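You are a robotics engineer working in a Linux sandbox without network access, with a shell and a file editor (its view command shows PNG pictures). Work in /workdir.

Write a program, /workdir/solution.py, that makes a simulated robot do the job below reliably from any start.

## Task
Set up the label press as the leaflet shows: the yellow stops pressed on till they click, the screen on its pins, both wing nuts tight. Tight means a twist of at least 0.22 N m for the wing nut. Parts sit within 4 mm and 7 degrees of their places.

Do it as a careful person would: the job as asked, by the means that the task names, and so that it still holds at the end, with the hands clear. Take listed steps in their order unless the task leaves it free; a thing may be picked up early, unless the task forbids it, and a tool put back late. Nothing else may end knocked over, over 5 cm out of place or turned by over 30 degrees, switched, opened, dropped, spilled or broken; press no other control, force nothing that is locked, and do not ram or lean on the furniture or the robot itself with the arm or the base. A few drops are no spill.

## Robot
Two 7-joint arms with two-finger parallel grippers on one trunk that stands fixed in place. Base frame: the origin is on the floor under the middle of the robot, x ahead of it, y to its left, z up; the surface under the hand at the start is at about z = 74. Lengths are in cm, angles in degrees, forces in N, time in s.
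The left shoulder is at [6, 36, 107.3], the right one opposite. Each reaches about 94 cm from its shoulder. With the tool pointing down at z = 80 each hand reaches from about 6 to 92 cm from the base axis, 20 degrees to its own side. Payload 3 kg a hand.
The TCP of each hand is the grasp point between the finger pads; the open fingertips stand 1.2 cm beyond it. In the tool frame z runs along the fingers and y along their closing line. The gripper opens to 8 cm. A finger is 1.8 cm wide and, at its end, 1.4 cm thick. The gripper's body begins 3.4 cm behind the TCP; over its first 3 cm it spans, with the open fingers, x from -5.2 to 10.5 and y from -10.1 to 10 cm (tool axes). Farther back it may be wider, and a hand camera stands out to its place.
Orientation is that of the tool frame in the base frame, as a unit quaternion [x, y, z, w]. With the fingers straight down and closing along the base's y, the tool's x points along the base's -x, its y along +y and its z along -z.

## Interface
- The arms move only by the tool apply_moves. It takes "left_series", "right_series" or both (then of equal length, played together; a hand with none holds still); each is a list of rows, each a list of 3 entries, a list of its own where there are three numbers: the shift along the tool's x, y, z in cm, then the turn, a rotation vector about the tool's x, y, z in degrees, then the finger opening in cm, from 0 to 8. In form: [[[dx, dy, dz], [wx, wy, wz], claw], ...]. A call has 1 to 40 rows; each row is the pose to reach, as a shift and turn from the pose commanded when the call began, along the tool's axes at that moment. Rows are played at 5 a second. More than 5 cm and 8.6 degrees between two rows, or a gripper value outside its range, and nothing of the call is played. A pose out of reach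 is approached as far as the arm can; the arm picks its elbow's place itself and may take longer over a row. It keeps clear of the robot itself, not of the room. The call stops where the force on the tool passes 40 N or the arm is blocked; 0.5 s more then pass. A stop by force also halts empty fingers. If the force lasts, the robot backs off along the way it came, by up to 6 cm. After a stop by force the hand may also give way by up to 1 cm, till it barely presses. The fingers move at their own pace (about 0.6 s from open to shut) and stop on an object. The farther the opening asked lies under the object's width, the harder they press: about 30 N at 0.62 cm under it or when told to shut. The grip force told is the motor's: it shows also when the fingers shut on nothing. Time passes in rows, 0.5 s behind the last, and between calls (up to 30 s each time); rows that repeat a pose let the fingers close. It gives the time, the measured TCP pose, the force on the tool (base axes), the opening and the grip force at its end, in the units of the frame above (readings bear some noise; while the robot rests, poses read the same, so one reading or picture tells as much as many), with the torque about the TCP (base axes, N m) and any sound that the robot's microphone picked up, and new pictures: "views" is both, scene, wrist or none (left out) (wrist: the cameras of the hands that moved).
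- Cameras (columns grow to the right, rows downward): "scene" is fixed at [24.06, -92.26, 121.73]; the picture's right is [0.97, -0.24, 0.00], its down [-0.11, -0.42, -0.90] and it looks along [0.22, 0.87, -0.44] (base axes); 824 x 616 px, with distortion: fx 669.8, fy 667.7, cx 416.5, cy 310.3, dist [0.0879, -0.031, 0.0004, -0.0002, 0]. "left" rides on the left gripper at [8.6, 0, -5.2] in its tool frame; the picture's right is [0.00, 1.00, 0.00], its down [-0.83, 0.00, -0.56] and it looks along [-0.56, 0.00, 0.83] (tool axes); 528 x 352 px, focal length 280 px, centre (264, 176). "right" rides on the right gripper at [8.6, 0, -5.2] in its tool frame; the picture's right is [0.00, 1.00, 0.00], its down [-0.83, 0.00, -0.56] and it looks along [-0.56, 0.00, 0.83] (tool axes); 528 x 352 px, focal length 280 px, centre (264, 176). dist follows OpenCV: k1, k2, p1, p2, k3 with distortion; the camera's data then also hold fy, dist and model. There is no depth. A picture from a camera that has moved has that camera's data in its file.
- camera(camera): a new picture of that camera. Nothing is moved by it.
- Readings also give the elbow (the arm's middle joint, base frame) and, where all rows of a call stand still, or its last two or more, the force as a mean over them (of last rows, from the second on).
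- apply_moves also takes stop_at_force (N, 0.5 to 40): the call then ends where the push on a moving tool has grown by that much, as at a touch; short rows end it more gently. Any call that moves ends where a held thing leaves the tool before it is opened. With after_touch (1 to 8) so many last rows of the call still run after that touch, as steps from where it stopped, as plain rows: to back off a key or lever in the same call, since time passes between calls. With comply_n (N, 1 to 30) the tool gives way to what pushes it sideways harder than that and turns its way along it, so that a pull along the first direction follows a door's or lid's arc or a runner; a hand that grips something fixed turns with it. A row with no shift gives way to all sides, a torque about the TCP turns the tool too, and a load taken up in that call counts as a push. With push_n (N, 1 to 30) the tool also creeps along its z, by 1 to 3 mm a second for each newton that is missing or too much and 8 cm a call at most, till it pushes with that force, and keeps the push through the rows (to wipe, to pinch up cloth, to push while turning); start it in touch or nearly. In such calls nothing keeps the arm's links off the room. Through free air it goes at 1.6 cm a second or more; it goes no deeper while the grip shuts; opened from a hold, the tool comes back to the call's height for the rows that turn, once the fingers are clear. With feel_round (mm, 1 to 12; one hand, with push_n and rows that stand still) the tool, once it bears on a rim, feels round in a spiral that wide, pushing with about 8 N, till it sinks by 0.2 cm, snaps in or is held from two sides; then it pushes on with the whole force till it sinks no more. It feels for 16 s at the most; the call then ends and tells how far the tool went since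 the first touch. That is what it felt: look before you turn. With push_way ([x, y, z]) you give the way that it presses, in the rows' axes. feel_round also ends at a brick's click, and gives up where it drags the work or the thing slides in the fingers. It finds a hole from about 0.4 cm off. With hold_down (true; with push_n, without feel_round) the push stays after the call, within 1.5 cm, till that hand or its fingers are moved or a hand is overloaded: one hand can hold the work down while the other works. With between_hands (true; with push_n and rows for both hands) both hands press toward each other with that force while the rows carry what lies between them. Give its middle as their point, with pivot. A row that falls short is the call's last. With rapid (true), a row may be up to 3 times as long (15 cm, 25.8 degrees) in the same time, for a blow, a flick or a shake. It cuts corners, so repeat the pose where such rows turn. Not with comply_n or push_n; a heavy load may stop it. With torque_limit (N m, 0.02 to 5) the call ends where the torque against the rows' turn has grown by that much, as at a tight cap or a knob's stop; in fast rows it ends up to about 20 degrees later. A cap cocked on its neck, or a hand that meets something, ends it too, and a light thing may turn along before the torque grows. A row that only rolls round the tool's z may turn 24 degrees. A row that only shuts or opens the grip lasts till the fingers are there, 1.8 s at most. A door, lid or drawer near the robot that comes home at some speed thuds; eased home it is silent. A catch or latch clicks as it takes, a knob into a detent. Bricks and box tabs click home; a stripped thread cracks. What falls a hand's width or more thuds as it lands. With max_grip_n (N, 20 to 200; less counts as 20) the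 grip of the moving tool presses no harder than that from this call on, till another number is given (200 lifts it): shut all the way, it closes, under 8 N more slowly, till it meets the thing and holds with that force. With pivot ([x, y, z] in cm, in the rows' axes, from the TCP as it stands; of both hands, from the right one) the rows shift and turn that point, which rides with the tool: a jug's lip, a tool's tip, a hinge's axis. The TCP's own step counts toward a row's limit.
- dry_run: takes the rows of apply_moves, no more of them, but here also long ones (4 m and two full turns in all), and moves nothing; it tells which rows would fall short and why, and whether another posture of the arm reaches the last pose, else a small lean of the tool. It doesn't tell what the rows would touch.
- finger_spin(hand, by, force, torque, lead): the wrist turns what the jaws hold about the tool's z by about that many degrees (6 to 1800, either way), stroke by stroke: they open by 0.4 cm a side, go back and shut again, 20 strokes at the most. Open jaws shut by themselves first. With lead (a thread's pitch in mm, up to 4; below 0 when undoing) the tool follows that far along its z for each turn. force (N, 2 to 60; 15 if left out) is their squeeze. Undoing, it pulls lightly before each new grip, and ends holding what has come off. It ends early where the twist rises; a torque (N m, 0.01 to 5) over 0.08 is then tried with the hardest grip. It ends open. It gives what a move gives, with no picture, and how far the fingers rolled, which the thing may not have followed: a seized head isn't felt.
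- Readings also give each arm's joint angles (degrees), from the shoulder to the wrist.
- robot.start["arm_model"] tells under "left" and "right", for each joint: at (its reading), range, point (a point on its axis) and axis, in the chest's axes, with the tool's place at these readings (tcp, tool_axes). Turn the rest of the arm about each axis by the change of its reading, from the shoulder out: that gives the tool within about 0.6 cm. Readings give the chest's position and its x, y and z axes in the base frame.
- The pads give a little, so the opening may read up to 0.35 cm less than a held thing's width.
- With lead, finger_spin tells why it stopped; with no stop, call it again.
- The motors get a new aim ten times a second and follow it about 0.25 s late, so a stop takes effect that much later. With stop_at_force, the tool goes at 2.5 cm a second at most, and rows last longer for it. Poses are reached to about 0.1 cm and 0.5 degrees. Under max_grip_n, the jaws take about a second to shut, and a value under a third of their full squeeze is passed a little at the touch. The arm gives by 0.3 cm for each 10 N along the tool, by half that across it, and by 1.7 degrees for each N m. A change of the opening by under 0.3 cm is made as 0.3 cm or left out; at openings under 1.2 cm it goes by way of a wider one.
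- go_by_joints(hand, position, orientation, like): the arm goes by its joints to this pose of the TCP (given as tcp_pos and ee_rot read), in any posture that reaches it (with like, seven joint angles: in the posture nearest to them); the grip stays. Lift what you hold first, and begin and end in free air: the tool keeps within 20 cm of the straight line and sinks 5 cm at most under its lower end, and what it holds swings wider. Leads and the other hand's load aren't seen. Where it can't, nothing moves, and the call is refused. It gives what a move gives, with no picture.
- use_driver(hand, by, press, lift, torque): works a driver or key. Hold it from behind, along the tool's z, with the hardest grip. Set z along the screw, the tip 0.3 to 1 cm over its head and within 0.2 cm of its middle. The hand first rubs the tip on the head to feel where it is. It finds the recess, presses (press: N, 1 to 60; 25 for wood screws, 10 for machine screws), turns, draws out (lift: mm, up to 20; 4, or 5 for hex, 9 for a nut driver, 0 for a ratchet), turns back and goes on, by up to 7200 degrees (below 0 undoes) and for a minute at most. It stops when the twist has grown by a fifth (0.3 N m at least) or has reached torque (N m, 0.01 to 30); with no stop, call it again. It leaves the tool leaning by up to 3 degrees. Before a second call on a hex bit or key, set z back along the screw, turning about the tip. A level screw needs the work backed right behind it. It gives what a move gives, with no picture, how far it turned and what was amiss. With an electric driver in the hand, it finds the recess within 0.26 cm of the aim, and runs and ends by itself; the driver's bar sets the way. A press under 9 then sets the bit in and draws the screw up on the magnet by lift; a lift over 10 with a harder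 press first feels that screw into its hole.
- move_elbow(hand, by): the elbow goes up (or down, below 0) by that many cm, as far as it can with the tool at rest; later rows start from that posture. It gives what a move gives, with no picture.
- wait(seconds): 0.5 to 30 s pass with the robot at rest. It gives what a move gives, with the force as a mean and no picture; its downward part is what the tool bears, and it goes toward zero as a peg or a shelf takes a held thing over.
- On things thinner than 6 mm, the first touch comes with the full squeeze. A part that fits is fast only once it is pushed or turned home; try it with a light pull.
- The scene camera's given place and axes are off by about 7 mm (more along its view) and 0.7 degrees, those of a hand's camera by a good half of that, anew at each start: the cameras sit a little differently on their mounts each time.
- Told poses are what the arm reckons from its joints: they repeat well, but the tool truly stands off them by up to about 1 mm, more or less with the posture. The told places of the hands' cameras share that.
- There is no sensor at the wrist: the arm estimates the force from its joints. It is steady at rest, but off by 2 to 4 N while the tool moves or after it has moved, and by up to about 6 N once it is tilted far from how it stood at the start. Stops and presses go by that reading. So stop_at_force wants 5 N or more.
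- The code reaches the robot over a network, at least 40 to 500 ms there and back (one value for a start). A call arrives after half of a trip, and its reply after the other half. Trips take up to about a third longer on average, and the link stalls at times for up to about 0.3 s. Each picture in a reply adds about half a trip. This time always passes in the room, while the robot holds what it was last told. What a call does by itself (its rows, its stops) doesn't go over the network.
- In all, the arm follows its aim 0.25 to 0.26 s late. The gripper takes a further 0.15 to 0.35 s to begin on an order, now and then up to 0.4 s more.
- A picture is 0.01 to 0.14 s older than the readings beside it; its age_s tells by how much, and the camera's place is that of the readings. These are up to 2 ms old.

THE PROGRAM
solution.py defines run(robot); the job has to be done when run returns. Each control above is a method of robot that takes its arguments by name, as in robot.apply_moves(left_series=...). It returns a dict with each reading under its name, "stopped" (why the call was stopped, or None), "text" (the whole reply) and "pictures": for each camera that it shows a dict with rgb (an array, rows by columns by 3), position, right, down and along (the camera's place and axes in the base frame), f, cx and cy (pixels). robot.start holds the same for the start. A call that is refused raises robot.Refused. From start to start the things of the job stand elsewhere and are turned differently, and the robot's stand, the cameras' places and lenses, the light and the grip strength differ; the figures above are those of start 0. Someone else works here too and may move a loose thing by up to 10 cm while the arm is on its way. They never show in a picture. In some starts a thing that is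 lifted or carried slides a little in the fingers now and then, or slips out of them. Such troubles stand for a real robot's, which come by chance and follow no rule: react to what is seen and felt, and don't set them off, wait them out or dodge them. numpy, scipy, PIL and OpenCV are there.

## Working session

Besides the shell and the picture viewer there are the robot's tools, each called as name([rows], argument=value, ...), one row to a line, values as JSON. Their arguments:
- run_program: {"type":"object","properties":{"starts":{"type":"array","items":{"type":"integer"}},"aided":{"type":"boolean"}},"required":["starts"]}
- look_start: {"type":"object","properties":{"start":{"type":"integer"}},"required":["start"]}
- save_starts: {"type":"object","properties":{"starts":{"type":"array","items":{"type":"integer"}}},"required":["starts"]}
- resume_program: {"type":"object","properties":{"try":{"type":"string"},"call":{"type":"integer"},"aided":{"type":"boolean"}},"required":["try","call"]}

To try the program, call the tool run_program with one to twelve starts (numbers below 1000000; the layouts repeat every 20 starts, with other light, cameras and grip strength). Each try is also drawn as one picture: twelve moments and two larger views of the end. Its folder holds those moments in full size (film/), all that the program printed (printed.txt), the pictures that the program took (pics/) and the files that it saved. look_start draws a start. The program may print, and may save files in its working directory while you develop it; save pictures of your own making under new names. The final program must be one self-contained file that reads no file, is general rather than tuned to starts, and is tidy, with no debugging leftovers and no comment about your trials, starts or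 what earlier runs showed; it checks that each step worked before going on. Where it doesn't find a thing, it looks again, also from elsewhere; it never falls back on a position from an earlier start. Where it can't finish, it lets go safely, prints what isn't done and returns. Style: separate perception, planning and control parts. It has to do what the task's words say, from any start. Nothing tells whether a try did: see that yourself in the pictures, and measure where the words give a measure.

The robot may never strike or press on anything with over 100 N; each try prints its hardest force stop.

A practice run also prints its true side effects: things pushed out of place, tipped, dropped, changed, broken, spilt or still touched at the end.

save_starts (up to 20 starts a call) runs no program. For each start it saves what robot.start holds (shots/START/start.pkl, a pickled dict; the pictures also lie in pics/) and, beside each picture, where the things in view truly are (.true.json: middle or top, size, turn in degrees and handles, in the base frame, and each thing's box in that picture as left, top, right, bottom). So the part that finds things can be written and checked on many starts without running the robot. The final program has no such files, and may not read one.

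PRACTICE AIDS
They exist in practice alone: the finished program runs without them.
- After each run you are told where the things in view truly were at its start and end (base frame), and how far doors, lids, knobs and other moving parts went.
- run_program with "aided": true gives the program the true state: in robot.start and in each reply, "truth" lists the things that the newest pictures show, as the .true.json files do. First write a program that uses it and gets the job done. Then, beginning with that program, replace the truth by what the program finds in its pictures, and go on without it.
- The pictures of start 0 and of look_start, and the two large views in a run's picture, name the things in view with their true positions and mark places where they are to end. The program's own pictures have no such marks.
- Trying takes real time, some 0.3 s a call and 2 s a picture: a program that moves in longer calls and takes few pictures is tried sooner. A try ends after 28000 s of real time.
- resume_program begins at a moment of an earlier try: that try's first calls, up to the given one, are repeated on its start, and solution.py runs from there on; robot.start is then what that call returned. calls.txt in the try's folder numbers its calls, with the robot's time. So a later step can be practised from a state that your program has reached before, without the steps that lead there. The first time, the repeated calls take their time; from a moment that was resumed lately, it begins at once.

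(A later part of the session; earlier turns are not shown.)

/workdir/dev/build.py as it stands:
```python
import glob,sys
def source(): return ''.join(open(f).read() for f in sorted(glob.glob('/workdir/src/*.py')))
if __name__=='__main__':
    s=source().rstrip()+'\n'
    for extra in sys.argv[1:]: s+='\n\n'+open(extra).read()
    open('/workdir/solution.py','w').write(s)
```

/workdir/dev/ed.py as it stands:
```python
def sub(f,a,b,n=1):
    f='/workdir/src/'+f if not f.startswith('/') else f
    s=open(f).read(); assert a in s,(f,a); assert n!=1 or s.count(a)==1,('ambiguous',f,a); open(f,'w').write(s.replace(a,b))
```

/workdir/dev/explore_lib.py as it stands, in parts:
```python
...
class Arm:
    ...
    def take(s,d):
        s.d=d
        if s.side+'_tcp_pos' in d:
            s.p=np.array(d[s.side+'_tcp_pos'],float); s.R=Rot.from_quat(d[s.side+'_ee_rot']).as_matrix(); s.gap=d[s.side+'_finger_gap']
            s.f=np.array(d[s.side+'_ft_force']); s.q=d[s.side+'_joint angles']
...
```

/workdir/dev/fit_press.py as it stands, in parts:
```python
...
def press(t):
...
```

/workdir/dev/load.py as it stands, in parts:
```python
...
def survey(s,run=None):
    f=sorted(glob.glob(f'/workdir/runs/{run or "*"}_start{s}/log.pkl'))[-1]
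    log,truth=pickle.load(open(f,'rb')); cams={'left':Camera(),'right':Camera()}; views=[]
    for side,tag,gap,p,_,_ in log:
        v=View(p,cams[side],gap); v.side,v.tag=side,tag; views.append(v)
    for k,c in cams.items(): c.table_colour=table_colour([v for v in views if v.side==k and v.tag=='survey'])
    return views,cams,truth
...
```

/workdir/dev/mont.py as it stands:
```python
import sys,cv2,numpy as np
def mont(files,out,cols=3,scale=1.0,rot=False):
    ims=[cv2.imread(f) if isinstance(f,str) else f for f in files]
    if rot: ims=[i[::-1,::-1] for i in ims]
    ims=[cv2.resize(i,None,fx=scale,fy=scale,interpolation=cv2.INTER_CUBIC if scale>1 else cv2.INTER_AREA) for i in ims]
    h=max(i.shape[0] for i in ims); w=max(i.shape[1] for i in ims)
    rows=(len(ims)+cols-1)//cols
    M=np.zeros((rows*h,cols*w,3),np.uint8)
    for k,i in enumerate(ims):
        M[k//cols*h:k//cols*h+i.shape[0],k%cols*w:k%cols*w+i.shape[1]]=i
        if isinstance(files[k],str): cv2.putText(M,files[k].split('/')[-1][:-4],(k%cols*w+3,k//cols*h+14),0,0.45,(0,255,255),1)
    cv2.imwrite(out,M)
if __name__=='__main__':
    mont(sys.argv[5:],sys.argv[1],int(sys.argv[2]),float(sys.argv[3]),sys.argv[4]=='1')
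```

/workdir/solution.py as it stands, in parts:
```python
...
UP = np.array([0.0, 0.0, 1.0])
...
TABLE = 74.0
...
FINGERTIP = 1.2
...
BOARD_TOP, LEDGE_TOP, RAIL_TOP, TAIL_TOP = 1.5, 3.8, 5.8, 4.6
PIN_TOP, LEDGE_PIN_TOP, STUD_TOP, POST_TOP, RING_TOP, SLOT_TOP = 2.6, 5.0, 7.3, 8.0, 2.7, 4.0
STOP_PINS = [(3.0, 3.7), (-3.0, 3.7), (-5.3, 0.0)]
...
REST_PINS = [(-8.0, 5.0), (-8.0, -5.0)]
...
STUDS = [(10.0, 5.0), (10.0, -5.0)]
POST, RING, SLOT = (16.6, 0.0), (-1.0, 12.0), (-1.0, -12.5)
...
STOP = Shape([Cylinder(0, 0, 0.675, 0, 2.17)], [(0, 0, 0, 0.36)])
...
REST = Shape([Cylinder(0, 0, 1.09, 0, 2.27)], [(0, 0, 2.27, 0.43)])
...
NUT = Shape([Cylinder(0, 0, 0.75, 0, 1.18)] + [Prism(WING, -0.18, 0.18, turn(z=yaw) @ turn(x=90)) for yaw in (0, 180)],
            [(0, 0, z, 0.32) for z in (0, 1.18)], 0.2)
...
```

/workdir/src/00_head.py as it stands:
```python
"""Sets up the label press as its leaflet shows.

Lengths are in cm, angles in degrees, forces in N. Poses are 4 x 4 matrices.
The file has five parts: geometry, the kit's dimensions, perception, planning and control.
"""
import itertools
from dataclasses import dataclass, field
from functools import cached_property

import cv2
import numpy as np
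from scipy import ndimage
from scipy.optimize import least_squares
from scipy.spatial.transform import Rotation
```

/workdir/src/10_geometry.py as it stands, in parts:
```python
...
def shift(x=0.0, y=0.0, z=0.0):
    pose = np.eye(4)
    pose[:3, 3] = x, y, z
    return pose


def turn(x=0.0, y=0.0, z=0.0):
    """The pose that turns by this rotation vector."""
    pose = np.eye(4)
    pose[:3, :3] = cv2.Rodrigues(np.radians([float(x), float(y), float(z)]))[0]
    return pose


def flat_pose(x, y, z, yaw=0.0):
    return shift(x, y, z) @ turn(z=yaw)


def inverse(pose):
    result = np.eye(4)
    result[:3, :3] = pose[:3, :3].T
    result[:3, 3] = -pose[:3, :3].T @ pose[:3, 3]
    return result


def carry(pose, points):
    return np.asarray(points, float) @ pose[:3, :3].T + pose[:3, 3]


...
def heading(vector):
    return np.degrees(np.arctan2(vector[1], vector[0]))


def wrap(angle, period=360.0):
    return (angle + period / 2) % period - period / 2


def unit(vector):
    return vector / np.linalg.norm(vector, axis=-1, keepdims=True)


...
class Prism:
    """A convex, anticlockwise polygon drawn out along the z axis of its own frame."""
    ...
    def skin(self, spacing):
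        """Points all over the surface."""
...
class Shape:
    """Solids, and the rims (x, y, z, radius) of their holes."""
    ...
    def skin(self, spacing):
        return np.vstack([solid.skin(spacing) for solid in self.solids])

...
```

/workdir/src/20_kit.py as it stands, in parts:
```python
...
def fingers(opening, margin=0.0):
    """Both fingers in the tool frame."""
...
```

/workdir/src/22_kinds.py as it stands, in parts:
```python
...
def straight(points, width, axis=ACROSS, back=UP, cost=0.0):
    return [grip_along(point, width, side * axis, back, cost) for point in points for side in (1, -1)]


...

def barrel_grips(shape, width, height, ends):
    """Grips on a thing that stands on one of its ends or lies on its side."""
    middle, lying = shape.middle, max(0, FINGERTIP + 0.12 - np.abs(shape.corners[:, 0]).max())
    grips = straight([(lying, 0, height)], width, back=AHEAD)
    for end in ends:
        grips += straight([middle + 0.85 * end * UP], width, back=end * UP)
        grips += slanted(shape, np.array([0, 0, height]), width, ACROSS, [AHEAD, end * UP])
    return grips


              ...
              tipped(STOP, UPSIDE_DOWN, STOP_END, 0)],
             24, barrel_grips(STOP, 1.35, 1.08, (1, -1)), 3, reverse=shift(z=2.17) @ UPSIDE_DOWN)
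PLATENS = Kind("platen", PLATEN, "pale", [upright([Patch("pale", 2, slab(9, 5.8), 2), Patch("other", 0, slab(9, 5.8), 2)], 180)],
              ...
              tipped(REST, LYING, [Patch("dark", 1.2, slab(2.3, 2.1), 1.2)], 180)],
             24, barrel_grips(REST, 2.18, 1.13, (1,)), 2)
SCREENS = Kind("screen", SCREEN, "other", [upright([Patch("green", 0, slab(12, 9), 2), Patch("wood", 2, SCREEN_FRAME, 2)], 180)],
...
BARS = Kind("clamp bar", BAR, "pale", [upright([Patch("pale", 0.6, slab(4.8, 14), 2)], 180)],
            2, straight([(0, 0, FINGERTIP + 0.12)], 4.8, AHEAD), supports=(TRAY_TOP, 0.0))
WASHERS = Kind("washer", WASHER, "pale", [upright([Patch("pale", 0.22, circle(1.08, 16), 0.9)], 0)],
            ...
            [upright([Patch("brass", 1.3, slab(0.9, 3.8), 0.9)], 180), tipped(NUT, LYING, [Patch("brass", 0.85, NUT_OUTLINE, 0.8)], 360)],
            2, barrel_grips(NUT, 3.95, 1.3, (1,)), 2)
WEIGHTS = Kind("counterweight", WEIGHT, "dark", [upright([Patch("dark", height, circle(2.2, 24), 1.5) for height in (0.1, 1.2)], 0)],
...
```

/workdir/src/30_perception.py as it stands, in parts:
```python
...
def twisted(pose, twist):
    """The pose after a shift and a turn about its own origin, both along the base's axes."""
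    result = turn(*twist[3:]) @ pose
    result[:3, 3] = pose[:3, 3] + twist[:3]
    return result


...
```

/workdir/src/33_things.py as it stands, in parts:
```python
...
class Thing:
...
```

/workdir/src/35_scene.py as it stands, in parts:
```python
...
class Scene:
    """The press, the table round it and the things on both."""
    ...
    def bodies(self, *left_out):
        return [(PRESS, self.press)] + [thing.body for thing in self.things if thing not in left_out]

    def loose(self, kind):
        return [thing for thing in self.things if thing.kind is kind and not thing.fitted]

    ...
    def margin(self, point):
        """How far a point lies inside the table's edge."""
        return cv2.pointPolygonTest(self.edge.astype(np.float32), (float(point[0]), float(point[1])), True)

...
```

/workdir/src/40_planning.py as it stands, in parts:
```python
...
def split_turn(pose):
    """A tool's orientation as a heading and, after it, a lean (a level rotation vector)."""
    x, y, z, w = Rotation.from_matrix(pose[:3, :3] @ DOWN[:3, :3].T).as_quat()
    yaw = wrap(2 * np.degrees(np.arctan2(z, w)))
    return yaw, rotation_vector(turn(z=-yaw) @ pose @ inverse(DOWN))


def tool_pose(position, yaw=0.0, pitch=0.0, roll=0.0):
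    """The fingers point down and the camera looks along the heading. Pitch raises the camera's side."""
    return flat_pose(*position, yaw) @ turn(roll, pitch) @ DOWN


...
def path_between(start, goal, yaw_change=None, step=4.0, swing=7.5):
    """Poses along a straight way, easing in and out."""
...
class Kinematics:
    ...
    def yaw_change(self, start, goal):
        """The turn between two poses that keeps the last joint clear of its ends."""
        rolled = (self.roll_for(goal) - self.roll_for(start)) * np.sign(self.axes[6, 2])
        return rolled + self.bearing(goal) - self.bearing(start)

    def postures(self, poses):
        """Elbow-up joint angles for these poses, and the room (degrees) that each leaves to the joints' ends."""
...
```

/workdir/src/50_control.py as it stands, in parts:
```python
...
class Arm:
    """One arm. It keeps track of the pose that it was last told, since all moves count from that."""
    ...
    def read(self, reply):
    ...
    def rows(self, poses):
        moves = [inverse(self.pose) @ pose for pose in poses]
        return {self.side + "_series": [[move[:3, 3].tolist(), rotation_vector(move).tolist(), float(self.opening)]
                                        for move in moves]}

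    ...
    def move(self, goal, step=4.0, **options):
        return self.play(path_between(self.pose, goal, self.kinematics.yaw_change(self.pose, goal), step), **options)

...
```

View /tmp/a.png

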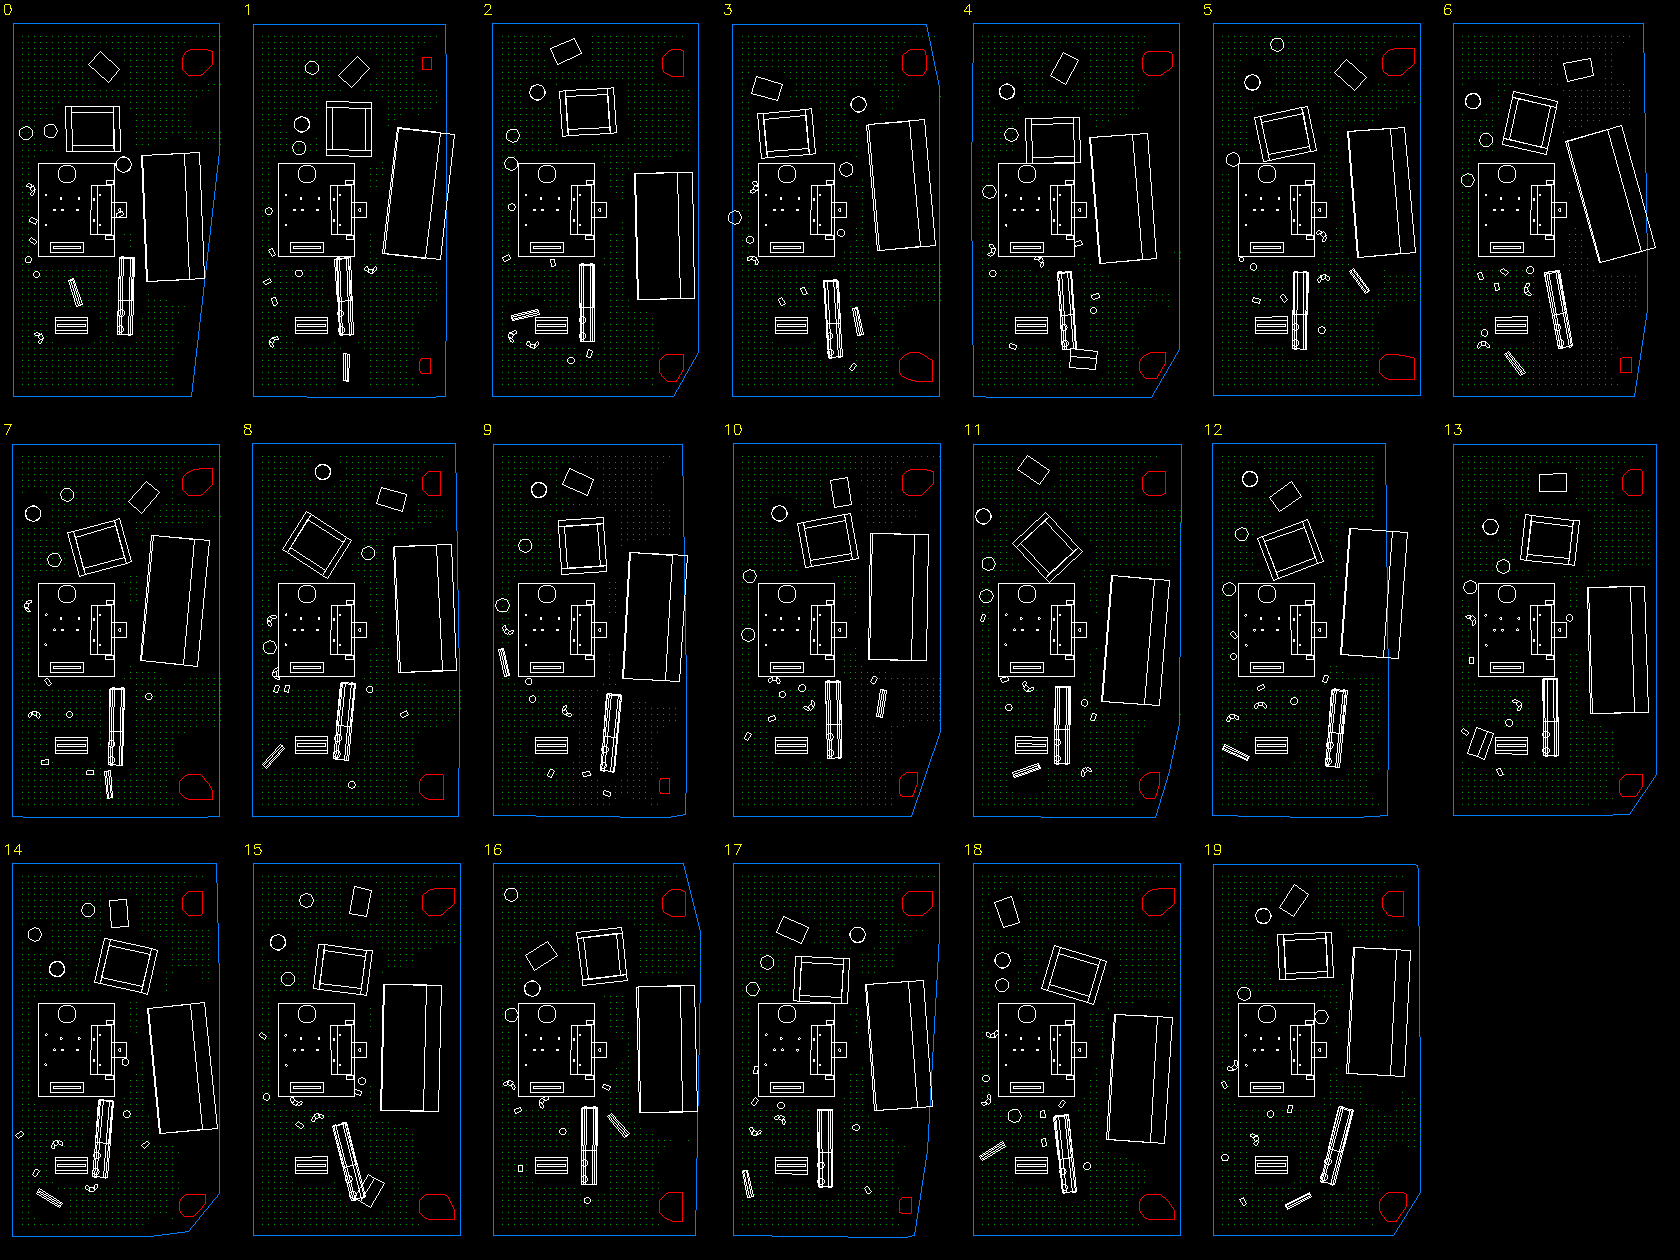

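```bash
cd /workdir && cat > src/42_planner.py <<'E'


# ---- Room for the hand ----

HAND_SKIN, WRIST_SKIN = HAND.skin(0.9), WRIST.skin(3.0)
BALL = unit(np.array([way for way in itertools.product((-1, -0.4, 0.4, 1), (-1, -0.4, 0.4, 1), (-1, 0))]))


@lru_cache(None)
def finger_skin(opening):
    return fingers(opening).skin(0.45)


def spread_over(poses, points):
    """The same points carried by each of many poses."""
    return points @ poses[:, :3, :3].transpose(0, 2, 1) + poses[:, None, :3, 3]


class Relief:
    """The heights of all that stands on the table, widened by several margins."""

    CELL = 0.15
    MARGINS = (0.15, 0.45, 0.9, 1.5)
    COSTS = (12.0, 4.0, 1.0, 0.0)

    def __init__(self, scene, *left_out):
        self.low = scene.low
        self.size = ((scene.high - scene.low) / self.CELL).astype(int)
        heights = np.full(self.size, TABLE, np.float32)
        for shape, pose in scene.bodies(*left_out) + scene.clutter:
            for solid in shape.solids:
                self.add(heights, solid, pose)
        sizes = [2 * round(margin / self.CELL) + 1 for margin in self.MARGINS]
        self.levels = [cv2.dilate(heights, cv2.getStructuringElement(cv2.MORPH_ELLIPSE, (size, size))) for size in sizes]

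    def cells(self, points):
        return np.clip(((points[..., :2] - self.low) / self.CELL + 0.5).astype(int), 0, self.size - 1)

    def add(self, heights, solid, pose):
        corners = self.cells(carry(pose, solid.corners))
        window = tuple(slice(low, high + 1) for low, high in zip(corners.min(0), corners.max(0)))
        points = self.low + self.CELL * np.moveaxis(np.mgrid[window], 0, 2)
        normals = solid.normals @ pose[:3, :3].T
        rise = np.where(np.abs(normals[:, 2]) < 1e-6, 1e-6, normals[:, 2])
        crossings = (solid.offsets + normals @ pose[:3, 3] - points @ normals[:, :2].T) / rise
        top, bottom = crossings[..., rise > 0].min(2), crossings[..., rise < 0].max(2)
        heights[window] = np.maximum(heights[window], np.where(top >= bottom, top, TABLE))

    def gaps(self, points, levels=slice(None)):
        """For each margin, the least height of each set of points over what lies under them."""
        cells = self.cells(points)
        return np.array([(points[..., 2] - level[cells[..., 0], cells[..., 1]]).min(-1) for level in self.levels[levels]])

    def crowding(self, tools, opening):
        """What it costs to come down to each of these poses: nothing in the open, endless where the hand would strike."""
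        clear = self.gaps(spread_over(tools, finger_skin(round(opening, 1)))) > -0.03
        body = self.gaps(spread_over(tools, HAND_SKIN), slice(1, None)) > 0.15
        clear &= np.vstack([body, body[-1:]]) & (self.gaps(spread_over(tools, WRIST_SKIN), slice(3, None)) > 0.7)
        return np.where(clear, np.array(self.COSTS)[:, None], np.inf).min(0)

    def rise_for(self, tools, opening, load=()):
        """How far these poses have to be raised to pass over everything."""
        points = np.vstack([finger_skin(round(opening, 1))[::4], HAND_SKIN, WRIST_SKIN] + [carry(pose, shape.skin(1.0)) for shape, pose in load])
        return -self.gaps(spread_over(np.array(tools), points), slice(3, None)).min()


def strain(kinematics, relief, tools):
    """What it costs the arm to stand at each of these poses."""
    joints, room = kinematics.postures(tools)
    links = kinematics.links(joints)
    elbow, wrist, roll = [spread_over(links[:, joint], kinematics.points[joint][None]) for joint in (3, 5, 6)]
    centres = np.concatenate([roll, wrist, 0.7 * wrist + 0.3 * elbow], axis=1)
    clear = relief.gaps((centres[:, :, None] + 6.5 * BALL).reshape(len(tools), -1, 3), slice(3, None))[0] > 1
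    return np.where(clear & (room > 5), np.maximum(0, 22 - room) ** 2 / 30, np.inf)


# ---- Ways to bring a thing to its seat ----

@dataclass
class Hold:
    """An arm's grip on a thing at one place."""
    arm: object
    grip: Grip
    tool: np.ndarray
    opening: float
    cost: float


@dataclass
class Transfer:
    take: Hold
    give: Hold
    final: bool


def tool_poses(kind, pose, grip):
    """The ways to make a grip on a thing at this pose, with the hand above it and the fingers side by side."""
    tools = pose @ kind.turns @ grip.pose
    tools = tools[tools[:, 2, 2] < -np.cos(np.radians(63))]
    skew = np.abs(tools[:, 2, 1])
    return tools[skew < min(0.45, skew.min(initial=1) + 0.1)]


def eased(tools, grip, shape):
    """Slanted poses made a little more upright: a thing that is set down so tips onto its base by itself."""
    for tool in tools:
        pitch = split_turn(tool)[1][1]
        lean = tool @ turn(y=-np.sign(pitch) * np.clip(abs(pitch) - 27, 0, 5))
        yield shift(z=shape.bottom(tool @ inverse(grip.pose)) - shape.bottom(lean @ inverse(grip.pose))) @ lean


class Planner:
    """Plans the moves of one thing. It may be set down on the way, to be turned over or to change hands."""

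    TRANSFER_COST = 14.0
    SPARES = ((1.6, 0.0), (0.8, 2.0), (0.45, 8.0))

    def __init__(self, scene, arms, thing, failed):
        self.scene, self.arms, self.thing, self.kind, self.failed = scene, arms, thing, thing.kind, failed
        self.relief = Relief(scene, thing)

    def holds(self, poses, giving=False):
        """The best hold on the thing for each pose, arm and grip."""
        best = {}
        for number, grip in enumerate(self.kind.grips):
            options = [(place, tool) for place, pose in enumerate(poses) for tool in tool_poses(self.kind, pose, grip)]
            if not options:
                continue
            places, tools = map(np.array, zip(*options))
            if giving:
                tools = np.array(list(eased(tools, grip, self.kind.shape)))
            costs = np.array([self.relief.crowding(tools, min(8, grip.width + spare)) + cost for spare, cost in self.SPARES])
            free = np.isfinite(costs.min(0))
            if not free.any():
                continue
            places, tools, costs = places[free], tools[free], costs[:, free]
            for arm in self.arms:
                totals = costs.min(0) + grip.cost + strain(arm.kinematics, self.relief, tools) + self.mistrust(arm, tools)
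                for index in np.argsort(-totals)[np.isinf(totals).sum():]:
                    opening = min(8, grip.width + self.SPARES[costs[:, index].argmin()][0])
                    best[places[index], arm, number] = Hold(arm, grip, tools[index], opening, totals[index])
        return best

    def mistrust(self, arm, tools):
        """Poses like those that went wrong cost more, and so does a camera that looks back at the robot."""
        costs = 0.3 * tools[:, 0, 0] + 0.3
        for hold in self.failed:
            near = np.linalg.norm(tools[:, :3, 3] - hold.tool[:3, 3], axis=1) < 2
            costs = costs + 15 * (hold.arm is arm) * near * (np.abs(tools - hold.tool)[:, :3, :3].max((1, 2)) < 0.4)
        return costs

    def spots(self, count):
        """Roomy places on the bare table, well apart and not far from the press."""
        points = self.scene.bare
        taken = np.uint8(self.relief.levels[0] < TABLE + 0.05)
        room = cv2.distanceTransform(taken, cv2.DIST_L2, 3)[tuple(self.relief.cells(points).T)] * Relief.CELL
        room = np.minimum(room, [self.scene.margin(point) - 2 for point in points]) - self.kind.shape.radius
        merit = np.minimum(room, 5) - 0.07 * np.linalg.norm(points - self.scene.press[:2, 3], axis=1)
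        merit = np.where(room > 1.2, merit - 0.04 * np.linalg.norm(points - self.thing.pose[:2, 3], axis=1), -np.inf)
        spots = []
        while len(spots) < count and np.isfinite(merit.max()):
            spots.append(points[merit.argmax()])
            merit[np.linalg.norm(points - spots[-1], axis=1) < 11] = -np.inf
        return spots

    def stations(self, count):
        """Poses at which the thing may be set down."""
        poses = []
        for spot, stance in itertools.product(self.spots(count), self.kind.stances):
            if stance.steady and not (stance.pose[2, 2] < -0.9):
                yaws = range(0, 360, 30) if stance.span else [0]
                poses += [flat_pose(*spot, TABLE, yaw) @ stance.pose for yaw in yaws]
        return poses

    def plan(self, goal):
        """The next transfer on the cheapest way to the goal, or None."""
        start, finish = self.holds([self.thing.pose]), self.holds([goal])
        for hold in finish.values():
            hold.cost += 25 * (hold.tool[2, 2] > -0.99)
        for count, enough in ((0, 12), (3, 60), (9, np.inf)):
            cost, transfer = self.cheapest(start, finish, self.stations(count))
            if cost < enough:
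                return transfer
        return None

    def cheapest(self, start, finish, stations):
        takes = self.holds(stations)
        gives = self.holds(stations, giving=True)
        onward = {key[1:]: (hold.cost, hold, True) for key, hold in finish.items()}
        for _ in range(3):
            values = {}
            for (place, *way), hold in takes.items():
                values[place] = min(values.get(place, np.inf), hold.cost + onward.get(tuple(way), [np.inf])[0])
            for (place, *way), hold in gives.items():
                cost = hold.cost + self.TRANSFER_COST + values.get(place, np.inf)
                if cost < onward.get(tuple(way), [np.inf])[0]:
                    onward[tuple(way)] = cost, hold, False
        ways = [(hold.cost + onward[key[1:]][0], Transfer(hold, *onward[key[1:]][1:])) for key, hold in start.items() if key[1:] in onward]
        return min(ways, key=lambda way: way[0], default=(np.inf, None))
E
cat > src/24_seats.py <<'E'


# ---- Where the parts go, in the leaflet's order ----

@dataclass
class Seat:
    """A part's pose on the press. Over the last stretch of its way down it is guided by a pin or a wall."""
    kind: Kind
    pose: np.ndarray
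    guided: float


BAR_TOP = RAIL_TOP + 0.6
WASHER_TOP = BAR_TOP + 0.22
SEATS = (
    [Seat(STOPS, shift(*pin, BOARD_TOP), PIN_TOP - BOARD_TOP) for pin in STOP_PINS]
    + [Seat(PLATENS, shift(0.02, -0.02, BOARD_TOP), STOP.corners[:, 2].max())]
    + [Seat(RESTS, shift(*pin, BOARD_TOP), PIN_TOP - BOARD_TOP) for pin in REST_PINS]
    + [Seat(SCREENS, shift(-0.05, 0, LEDGE_TOP), RAIL_TOP - LEDGE_TOP), Seat(BARS, shift(STUDS[0][0], 0, RAIL_TOP), STUD_TOP - RAIL_TOP)]
    + [Seat(WASHERS, shift(*stud, BAR_TOP), STUD_TOP - BAR_TOP) for stud in STUDS]
    + [Seat(NUTS, shift(*stud, WASHER_TOP), STUD_TOP - WASHER_TOP) for stud in STUDS]
    + [Seat(WEIGHTS, shift(*POST, height), POST_TOP - height) for height in (TAIL_TOP, TAIL_TOP + 1.2)]
    + [Seat(POTS, shift(*RING, BOARD_TOP), RING_TOP - BOARD_TOP), Seat(SQUEEGEES, shift(*SLOT, BOARD_TOP), SLOT_TOP - BOARD_TOP)])
E
sed -i 's/from functools import cached_property/from functools import cached_property, lru_cache/' src/00_head.py
cat > dev/offplan.py <<'E'
exec(open('/workdir/dev/load.py').read())
K={k.name:k for k in Scene.ORDER}
class R: pass
def setup(s):
    P,th,cl,edge,bare=pickle.load(open(f'/tmp/scene{s}.pkl','rb')); sc=Scene(P); sc.edge,sc.bare=edge,bare
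    sc.things=[Thing(K[n],T) for n,T in th]; sc.clutter=[(Shape([Prism(c,0,13)]),shift(z=TABLE)) for c in cl]
    r=R(); r.start=pickle.load(open(f'/workdir/shots/{s}/start.pkl','rb'))
    truth=survey(s)[2]
    for t in sc.loose(STOPS):
        tr=min([q for q in truth if 'stop' in q['name']],key=lambda q:np.linalg.norm(t.middle-q['centre']))
        if abs(wrap(heading(t.pose[:,2])-tr['yaw']+90))>90: t.pose=t.pose@STOPS.reverse
    return sc,[Arm(r,'left'),Arm(r,'right')]
if __name__=='__main__':
  for s in map(int,sys.argv[1:]):
    sc,arms=setup(s); o=[]; t0=time.time()
    for seat in SEATS:
        th=sc.loose(seat.kind)[0]; x=seat.kind.name.split()[-1][:3]+':'
        for n in range(5):
            tr=Planner(sc,arms,th,[]).plan(sc.press@seat.pose)
            if tr is None: x+='NONE'+str(carry(inverse(sc.press),th.middle)[:2].round()); break
            p=split_turn(tr.take.tool)[1][1]
            x+=tr.take.arm.side[0].upper()+(f'/' if p>5 else '\\' if p<-5 else '')+(f'{tr.take.cost:.0f}' if tr.take.cost>7 else '')+(f'>{tr.give.cost:.0f}' if tr.give.cost>7 else '')
            T=tr.give.tool@inverse(tr.give.grip.pose)
            if tr.final: break
            st=min(seat.kind.stances,key=lambda st:-(st.pose[2,2]*T[2,2]+(1-abs(st.pose[2,2]))*(max(abs(st.pose[2,:2]@T[2,:2]),seat.kind.twins>2)*np.hypot(*T[2,:2]))))
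            up=T[2,:3]; ax=np.eye(3)[np.abs(up).argmax()]*np.sign(up[np.abs(up).argmax()])
            if np.abs(up).max()>0.99: w=np.cross(T[:3,:3]@ax,UP); T=twisted(T,np.r_[0,0,0,np.degrees(w)]); T[2,3]+=TABLE-seat.kind.shape.bottom(T)
            th.pose=T
        th.pose,th.fitted=sc.press@seat.pose,True; o.append(x)
    print(s,*o,f'{time.time()-t0:.0f}s',flush=True)
E
python3 - <<'E'
exec(open('/workdir/dev/load.py').read())
for k in Scene.ORDER: print(k.name,[(g.pose[:3,3].round(2),(-g.pose[:3,2]).round(2)) for g in k.grips] if k in (STOPS,NUTS,SQUEEGEES) else len(k.grips))
print(len(HAND_SKIN),len(WRIST_SKIN),len(finger_skin(3)))
E
timeout 500 python3 dev/offplan.py 0 1
```

```text
leaflet 0
screen 8
clamp bar 1
tray 0
washer 1
slotted block 0
platen 1
ink pot 1
squeegee [(array([0. , 0. , 5.4]), array([0., 0., 1.])), (array([0.  , 0.45, 3.02]), array([0., 1., 0.])), (array([0.  , 0.45, 3.02]), array([0., 1., 0.])), (array([3.5, 0. , 4.2]), array([1., 0., 0.])), (array([3.5, 0. , 4.2]), array([1., 0., 0.])), (array([2.6, 0. , 4.3]), array([0.79, 0.  , 0.62])), (array([2.6, 0. , 4.3]), array([0.85, 0.  , 0.53])), (array([2.6, 0. , 4.3]), array([0.62, 0.  , 0.79])), (array([2.6, 0. , 4.3]), array([0.53, 0.  , 0.85])), (array([2.2 , 0.68, 3.02]), array([0.79, 0.62, 0.  ])), (array([2.2 , 0.9 , 3.02]), array([0.85, 0.53, 0.  ])), (array([2.2 , 0.9 , 3.02]), array([0.62, 0.79, 0.  ])), (array([2.2 , 0.72, 3.02]), array([0.53, 0.85, 0.  ])), (array([ 2.2 , -0.68,  3.02]), array([ 0.79, -0.62,  0.  ])), (array([ 2.2 , -0.9 ,  3.02]), array([ 0.85, -0.53,  0.  ])), (array([ 2.2 , -0.9 ,  3.02]), array([ 0.62, -0.79,  0.  ])), (array([ 2.2 , -0.72,  3.02]), array([ 0.53, -0.85,  0.  ]))]
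counterweight 1
rubber rest 7
yellow stop [(array([0.64, 0.  , 1.08]), array([1., 0., 0.])), (array([0.64, 0.  , 1.08]), array([1., 0., 0.])), (array([0.  , 0.  , 1.94]), array([0., 0., 1.])), (array([0.9, 0. , 1.8]), array([0.62, 0.  , 0.79])), (array([1.12, 0.  , 1.62]), array([0.53, 0.  , 0.85])), (array([1.12, 0.  , 1.58]), array([0.79, 0.  , 0.62])), (array([0.94, 0.  , 1.8 ]), array([0.85, 0.  , 0.53])), (array([0.  , 0.  , 0.24]), array([-0., -0., -1.])), (array([0.9 , 0.  , 0.37]), array([ 0.62,  0.  , -0.79])), (array([1.12, 0.  , 0.55]), array([ 0.53,  0.  , -0.85])), (array([1.12, 0.  , 0.59]), array([ 0.79,  0.  , -0.62])), (array([0.94, 0.  , 0.37]), array([ 0.85,  0.  , -0.53]))]
wing nut [(array([0.57, 0.  , 1.3 ]), array([1., 0., 0.])), (array([0.57, 0.  , 1.3 ]), array([1., 0., 0.])), (array([0. , 0. , 1.9]), array([0., 0., 1.])), (array([0.83, 0.  , 1.8 ]), array([0.62, 0.  , 0.79])), (array([1.05, 0.  , 1.62]), array([0.53, 0.  , 0.85])), (array([1.05, 0.  , 1.58]), array([0.79, 0.  , 0.62])), (array([0.87, 0.  , 1.8 ]), array([0.85, 0.  , 0.53]))]
1262 296 736
0 sto:L/23R\R sto:NONE[-12. -10.] sto:NONE[17. -1.] pla:L8 res:L/>28 res:L scr:R bar:NONE[ 19. -23.] was:R was:R nut:R\9>28 nut:L/17R cou:R cou:R pot:R squ:L 19s
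1 sto:L/L sto:LR\R sto:NONE[-13. -14.] pla:L res:L res:L scr:L bar:R was:R was:R nut:R\L nut:RR/R cou:L cou:R pot:R squ:R 13s
```

```bash
cd /workdir && python3 - <<'E'
exec(open('/workdir/dev/ed.py').read())
sub('22_kinds.py','''def barrel_grips(shape, width, height, ends):
    """Grips on a thing that stands on one of its ends or lies on its side."""
    middle, lying = shape.middle, max(0, FINGERTIP + 0.12 - np.abs(shape.corners[:, 0]).max())
    grips = straight([(lying, 0, height)], width, back=AHEAD)
    for end in ends:
        grips += straight([middle + 0.85 * end * UP], width, back=end * UP)
''','''def barrel_grips(shape, width, length, height, ends):
    """Grips on a thing that stands on one of its ends or lies on its side."""
    middle, lying = shape.middle, max(0, FINGERTIP + 0.12 - np.abs(shape.corners[:, 0]).max())
    grips = straight([(lying, 0, height)], width, back=AHEAD) + straight([(lying, 0, length / 2)], length, UP, AHEAD, 3)
    grips += straight([(lying, 0, height + aside) for aside in (0.7, -0.7)], width, back=AHEAD, cost=6)
    grips += straight([(lying, aside, length / 2) for aside in (0.45, -0.45)], length, UP, AHEAD, 8)
    for end in ends:
        grips += straight([middle + 0.85 * end * UP], width, back=end * UP)
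''')
sub('22_kinds.py','barrel_grips(STOP, 1.35, 1.08,','barrel_grips(STOP, 1.35, 2.17, 1.08,')
sub('22_kinds.py','barrel_grips(REST, 2.18, 1.13,','barrel_grips(REST, 2.18, 2.27, 1.13,')
sub('22_kinds.py','barrel_grips(NUT, 3.95, 1.3,','barrel_grips(NUT, 3.95, 1.5, 1.3,')
sub('22_kinds.py','''2, straight([(0, 0, FINGERTIP + 0.12)], 4.8, AHEAD), supports''','''2, [grip for aside in (0, 2.5, -2.5, 5, -5) for grip in straight([(0, aside, FINGERTIP + 0.12)], 4.8, AHEAD, cost=2 * abs(aside))],
            supports''')
sub('42_planner.py','hold.cost += 25 *','hold.cost += 70 *')
E
(python3 dev/offplan.py 0 1 2 3 4 5 6 7 8 9 > /tmp/o1 2>&1 & python3 dev/offplan.py 10 11 12 13 14 15 16 17 18 19 > /tmp/o2 2>&1; wait; cat /tmp/o1 /tmp/o2)
```

```text
0 sto:L/23R\R sto:L23L\L>7 sto:NONE[17. -1.] pla:L8 res:L\R res:L scr:R bar:R12>10 was:R was:R nut:R\9R\L nut:L/17R cou:R cou:R pot:R squ:L 71s
1 sto:L/L sto:LR\R sto:L15R\L pla:L res:L res:L scr:L bar:R was:R was:R nut:R\L nut:RR/R cou:L cou:R pot:R squ:R 28s
2 sto:R\>8L\11L sto:RR/>11R8 sto:L/L pla:L res:L res:RL scr:L bar:R was:R was:R nut:NONE[ -6. -45.] nut:NONE[-13. -42.] cou:R cou:R pot:R squ:R\>78 83s
3 sto:R/R sto:R\R sto:R\7R pla:NONE[-8. 40.] res:LR res:NONE[17. -8.] scr:R bar:L10 was:R was:R nut:L/L nut:NONE[-12.   7.] cou:R cou:NONE[-18.  -3.] pot:L>8 squ:R 42s
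4 sto:NONE[ 16. -11.] sto:R\L sto:RR\L pla:L9 res:L res:R/L scr:R bar:R8 was:R was:R nut:L/R nut:NONE[  3. -17.] cou:NONE[-13.   6.] cou:R pot:R squ:R\L\>73 59s
5 sto:LR\L sto:L14>11 sto:LR\R pla:L res:LR res:RL scr:R15 bar:L was:NONE[  8. -44.] was:NONE[  9. -39.] nut:NONE[17. -8.] nut:LR\17L cou:NONE[ 2. 55.] cou:R pot:NONE[-6. 43.] squ:R12 47s
6 sto:LR\L sto:LR\L sto:R\L pla:L res:R/R res:R scr:L9 bar:R was:R was:R nut:R\16L nut:NONE[ -9. -45.] cou:R cou:R pot:NONE[-12.  36.] squ:R 40s
7 sto:R\R/10>7L sto:NONE[  7. -48.] sto:L20R\L pla:L res:R/R res:R>7 scr:R bar:R was:R was:NONE[ 14. -43.] nut:R11R\L nut:R/L cou:NONE[-1. 45.] cou:R pot:NONE[-12.  39.] squ:R 60s
8 sto:R/17L sto:R\L sto:RR/R pla:L res:R res:R scr:R bar:R was:R was:R nut:NONE[-13.   3.] nut:L12R/L cou:L cou:L pot:L squ:R/>73 39s
9 sto:RR\R sto:R\R sto:RR\R pla:L res:R/R res:L14 scr:R bar:R was:R was:R nut:R/R nut:NONE[-14.  -0.] cou:LR cou:R pot:L squ:L 44s
10 sto:L\13L sto:NONE[ 28. -17.] sto:R/12L pla:L res:LL\>9R res:L scr:L bar:R was:R was:R nut:R/16R nut:LR/L cou:NONE[-14.  -2.] cou:R pot:R squ:R>8 37s
11 sto:R/9>8R/L sto:NONE[ -8. -16.] sto:R\R pla:L8 res:L\L res:R/L scr:R bar:R was:R was:R nut:LL\L nut:R\R cou:R cou:R pot:R squ:R 46s
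12 sto:NONE[-12.  -2.] sto:LR\L sto:RR\L pla:L res:L res:R scr:L bar:R was:R was:R nut:LR\R nut:LR/L cou:NONE[-9. 32.] cou:RL pot:L squ:R 40s
13 sto:L/8>16R sto:R8R\R sto:LR\7R>9 pla:L res:R/R>7 res:NONE[20.  4.] scr:L bar:R was:R was:R nut:R8R\R nut:NONE[-13.   4.] cou:R cou:R pot:R squ:R\9L/>73 73s
14 sto:NONE[-11. -41.] sto:R/>11R8 sto:RRR\R>9 pla:L res:R>7 res:NONE[18. -4.] scr:L bar:R was:R was:R nut:RR\R nut:R\15R cou:R cou:L pot:R squ:R 54s
15 sto:L18L/R sto:R/R\R sto:LL/R pla:L res:R/R res:NONE[ 17. -10.] scr:R bar:R was:R was:R nut:NONE[ -5. -17.] nut:R\15L cou:R cou:NONE[-1. 50.] pot:R squ:NONE[ 20. -47.] 65s
16 sto:L/L sto:RR\R sto:R/L pla:R res:R res:R/L scr:L bar:R11>10 was:R was:R nut:NONE[-13. -12.] nut:L28>11L\R cou:NONE[-13.  52.] cou:R pot:R squ:R 51s
17 sto:L/L sto:RR/R sto:L23>8L\L pla:NONE[ 1. 40.] res:L res:RL scr:L bar:R was:R was:R nut:LR/R nut:R/L cou:R cou:R pot:L squ:R/>73 70s
18 sto:L12L\R sto:R\7L sto:LL/>7L pla:NONE[-8. 46.] res:L/L\R res:R>8 scr:L bar:R was:R was:R nut:NONE[-13.   5.] nut:L/7R cou:L cou:R pot:R squ:L 75s
19 sto:R\R sto:R/R sto:R\R>9 pla:L res:R\R>7 res:R/L scr:L bar:R was:R was:R nut:NONE[-12.  -5.] nut:R\R cou:R cou:NONE[17. 11.] pot:L8 squ:R 35s
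```

```bash
cd /workdir && cat > /tmp/d1.py <<'E'
__name__='x'; exec(open('/workdir/dev/offplan.py').read())
for s,kind,xy in ((5,POTS,(-6,43)),(5,WASHERS,(8,-44)),(7,WEIGHTS,(-1,45)),(3,PLATENS,(-8,40)),(10,STOPS,(28,-17)),(10,WEIGHTS,(-14,-2))):
    sc,arms=setup(s); th=min(sc.loose(kind),key=lambda t:np.linalg.norm(carry(inverse(sc.press),t.middle)[:2]-xy)); pl=Planner(sc,arms,th,[])
    print(s,kind.name,th.pose[:3,3])
    g=kind.grips[0]; tools=tool_poses(kind,th.pose,g)[::3]
    print(' fing',pl.relief.gaps(spread_over(tools,finger_skin(round(g.width+.8,1))))[0].round(2))
    print(' body',pl.relief.gaps(spread_over(tools,HAND_SKIN))[1].round(1))
    for a in arms:
        q,room=a.kinematics.postures(tools); print(' ',a.side,room.round(),strain(a.kinematics,pl.relief,tools).round(),q[0].round())
print(arms[0].kinematics.low,arms[0].kinematics.high)
E
python3 /tmp/d1.py
```

```text
5 ink pot [36.134 44.507 74.   ]
 fing [4.2 4.2 4.2 4.2 4.2 4.2 4.2 4.2]
 body [8.9 8.9 8.9 8.9 8.9 8.9 8.9 8.9]
  left [-4. -4. -4. -4. -4. -4. -4. -4.] [inf inf inf inf inf inf inf inf] [-16.   6.  -0. 170.   0.   4. -16.]
  right [-1. -1. -1. -1. -1. -1. -1. -1.] [inf inf inf inf inf inf inf inf] [69. 92.  0. 28. -0. 82. 69.]
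5 washer [ 50.471 -42.324  75.2  ]
 fing [0.04 0.04 0.04 0.04 0.04 0.04 0.04 0.04]
 body [4.1 2.8 4.7 3.6 4.1 2.8 4.7 3.6]
  left [-1. -1. -1. -1. -1. -1. -1. -1.] [inf inf inf inf inf inf inf inf] [60. 98. -0. 28.  0. 88. 60.]
  right [ 4.  4.  4.  4.  4. -8.  4.  4.] [inf inf inf inf inf inf inf inf] [ -8.  23.  -0. 145.   0.  12.  -8.]
7 counterweight [46.121 47.066 74.   ]
 fing [0.2 0.2 0.2 0.2 0.2 0.2 0.2 0.2]
 body [ 4.9  2.1  4.9 -0.8  4.9  4.9  4.9 -0.8]
  left [-1. -1. -1. -1. -1. -1. -1. -1.] [inf inf inf inf inf inf inf inf] [-15.  23.  -0. 150.  -0.   7. -15.]
  right [-1. -1. -1. -1. -1. -1. -1. -1.] [inf inf inf inf inf inf inf inf] [ 64. 101.  -0.  28.   0.  91.  64.]
3 platen [34.463 42.408 74.   ]
 fing [0.7]
 body [3.4]
  left [-14.] [inf] [-13.  15.  -0. 171.  -0.  -6. -29.]
  right [-1.] [inf] [70. 92.  0. 28. -0. 76. 86.]
10 yellow stop [ 70.589 -18.766  74.675]
 fing [0.12]
 body [-1.3]
  left [-1.] [inf] [ 41.  94.   0.  28.  -0.  78. 100.]
  right [27.] [inf] [ 14.  47.  -0.  99.   0.  35. -45.]
10 counterweight [28.194 -4.617 74.   ]
 fing [ 0.2 -1.3 -1.3 -1.3  0.2 -1.3 -1.3 -1.3]
 body [4.5 2.4 2.4 2.4 4.4 2.4 2.4 2.4]
  left [4. 4. 0. 4. 4. 4. 4. 4.] [inf inf inf inf inf inf inf inf] [ 61.  26.   0. 142.  -0.  12.  61.]
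  right [-4. -4. -4. -4. -4. -4. -6. -4.] [inf inf inf inf inf inf inf inf] [ 55.  21.   0. 156.   0.   4.  55.]
[-164.  -99. -164.    6. -164.  -33. -209.] [164.  99. 164. 174. 164. 179. 119.]
```

```bash
cd /workdir && cat > dev/x_reach.py <<'E'
def run(robot):
    np.set_printoptions(precision=0,suppress=True,linewidth=150)
    a=Arm(robot,'left'); a.move(tool_pose((45,38,95)))
    for x,z,yaw,pitch in [(34,90,0,0),(30,90,0,0),(26,90,0,0),(26,84,90,0),(34,84,0,25),(40,84,0,50),(34,84,90,50),(34,84,90,-35),(60,84,90,50),(60,84,-90,50),(50,84,0,50),(70,84,0,-35)]:
        g=tool_pose((x,38,z),-yaw,pitch); path=path_between(a.pose,g,a.kinematics.yaw_change(a.pose,g))
        d=robot.dry_run(**a.rows(path[::-4][::-1]))
        ok=a.move(g); q,room=a.kinematics.postures([g])
        print(x,z,yaw,pitch,ok,a.joints,q[0],room,d['text'][:150] if not ok or x==30 else '', [k for k in d if k!='text'] if x==30 else '')
        if not ok: print('   ',a.reply['text'][:150].replace('\n',' '))
E
python3 dev/build.py dev/x_reach.py
```

```text
(no output)
```

run_program(starts=[12])

```text
start 12: the program ran to its end; ended at 38 s after 25 calls; force stops 0; side effects: none; picture: runs/012_start12/film.png
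truly, at the start (base frame, cm): white platen middle [67.2, 46.4, 75.0], turned 125.0 degrees; rubber screen rest middle [70.1, -21.7, 75.1], turned -30.0 degrees; rubber screen rest middle [49.9, -6.9, 75.1], turned -50.0 degrees; printing screen middle [68.8, 28.7, 75.0], turned -69.0 degrees; clamp bar middle [84.3, -25.4, 75.5], turned -95.0 degrees; thick washer middle [81.9, -36.4, 75.3], turned -95.0 degrees; counterweight middle [52.6, 33.9, 74.6], turned -139.0 degrees; thick washer middle [81.4, -41.8, 75.3], turned -95.0 degrees; counterweight middle [48.3, 15.7, 74.6], turned 116.0 degrees; squeegee middle [50.7, -39.0, 77.0], turned -115.0 degrees; ink pot middle [55.3, 52.3, 76.8], turned -10.0 degrees; yellow lay stop middle [80.4, -14.3, 74.7], turned 156.0 degrees; yellow lay stop middle [50.0, 0.3, 74.7], turned -135.0 degrees; yellow lay stop middle [59.0, -17.1, 74.7], turned 121.0 degrees; wing nut middle [58.9, -23.1, 74.7], turned 1.0 degrees; wing nut middle [49.6, -27.3, 74.7], turned 10.0 degrees
truly, at the end (base frame, cm): white platen middle [67.2, 46.4, 75.0], turned 125.0 degrees; rubber screen rest middle [70.1, -21.7, 75.1], turned -30.0 degrees; rubber screen rest middle [49.9, -6.9, 75.1], turned -50.0 degrees; printing screen middle [68.8, 28.7, 75.0], turned -69.0 degrees; clamp bar middle [84.3, -25.4, 75.5], turned -95.0 degrees; thick washer middle [81.9, -36.4, 75.3], turned -95.0 degrees; counterweight middle [52.6, 33.9, 74.6], turned -139.0 degrees; counterweight middle [48.3, 15.7, 74.6], turned 116.0 degrees; squeegee middle [50.7, -39.0, 77.0], turned -115.0 degrees; ink pot middle [55.3, 52.3, 76.8], turned -10.0 degrees; yellow lay stop middle [80.4, -14.3, 74.7], turned 156.0 degrees; yellow lay stop middle [50.0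, 0.3, 74.7], turned -135.0 degrees; yellow lay stop middle [59.0, -17.1, 74.7], turned 121.0 degrees; wing nut middle [58.9, -23.1, 74.7], turned 1.0 degrees; wing nut middle [49.6, -27.3, 74.7], turned 10.0 degrees; slotted block middle [62.5, -36.5, 75.5], turned -90.0 degrees
34 90 0 0 True [-45. -41.  56. 174.  50.  44. -37.] [ -4. -29.   0. 177.   0.  32.  -4.] [-3.]  
30 90 0 0 False [-60. -90.  80. 174.  81.  91. -54.] [ -5. -40.   0. 184.   0.  36.  -5.] [-10.] left hand would fall short: row 1 (row 1: joint 4 at its end (1 is at the shoulder); short by 1.6 cm and 0.0 degrees; another posture of the arm reach ['stopped', 'left hand would fall short', 'pictures']
    t: 6.0 left_tcp_pos: [31.67, 37.97, 90.0] left_ee_rot: [0.0, 1.0, 0.001, 0.001] left_ft_force: [-1.4, -1.9, 0.1] left_ft_torque: [0.24, -0.2, -0.04] l
26 90 0 0 False [-62. -99.  83. 174.  84. 100. -55.] [ -6. -57.   0. 191.   0.  46.  -6.] [-17.] left hand would fall short: row 1 (row 1: joint 2, 4 at its end (1 is at the shoulder); short by 5.5 cm and 0.0 degrees; another posture of the arm re 
    t: 7.0 left_tcp_pos: [31.46, 38.02, 90.01] left_ee_rot: [-0.001, 1.0, 0.0, -0.002] left_ft_force: [-2.1, 0.8, 1.8] left_ft_torque: [-0.05, -0.09, 0.04
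26 84 90 0 False [-61. -99.  83. 174.  84. 100. -60.] [ -6. -28.   0. 191.   0.  17. -96.] [-17.] left hand would fall short: row 1, 2, 3, 4 (row 1: joint 2, 4 at its end (1 is at the shoulder); short by 1.1 cm and 11.0 degrees; another posture of  
    t: 8.1 left_tcp_pos: [31.37, 37.98, 89.75] left_ee_rot: [0.044, 0.999, -0.001, -0.004] left_ft_force: [-1.9, -1.6, 1.8] left_ft_torque: [0.21, -0.15, 
34 84 0 25 True [-83. -81.  94. 154.  70.  94. -55.] [ -3.  -2.  -0. 161.  -2.  46.  -2.] [13.]  
40 84 0 50 True [-106.  -81.  101.  126.   50.  109.  -52.] [ -2.  21.  -0. 131.  -2.  78.  -1.] [43.]  
34 84 90 50 True [-51. -77. 113. 165.  56.  51. -98.] [ 17.   1.   1. 164. -61.  56. -17.] [10.]  
34 84 90 -35 True [ -96.  -28.   84.  164.   73.   67. -166.] [ -16.   -5.   -0.  167.   53.   43. -154.] [7.]  
60 84 90 50 True [ -96.  -85.  107.  121.   43.   51. -102.] [ 14.  29.  -4. 120. -57.  61. -37.] [53.]  
60 84 -90 50 True [-135.  -66.  108.  115.   96.  110.   26.] [-18.  30.   3. 117.  54.  63.  36.] [55.]  
50 84 0 50 True [-121.  -77.  105.  105.   47.  110.  -43.] [ -2.  33.  -0. 109.  -1.  88.  -1.] [65.]  
70 84 0 -35 True [-110.  -80.  106.  119.  121.   51.  -63.] [ -6.  33.   5. 127.   5. -15.  -8.] [-23.]
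```

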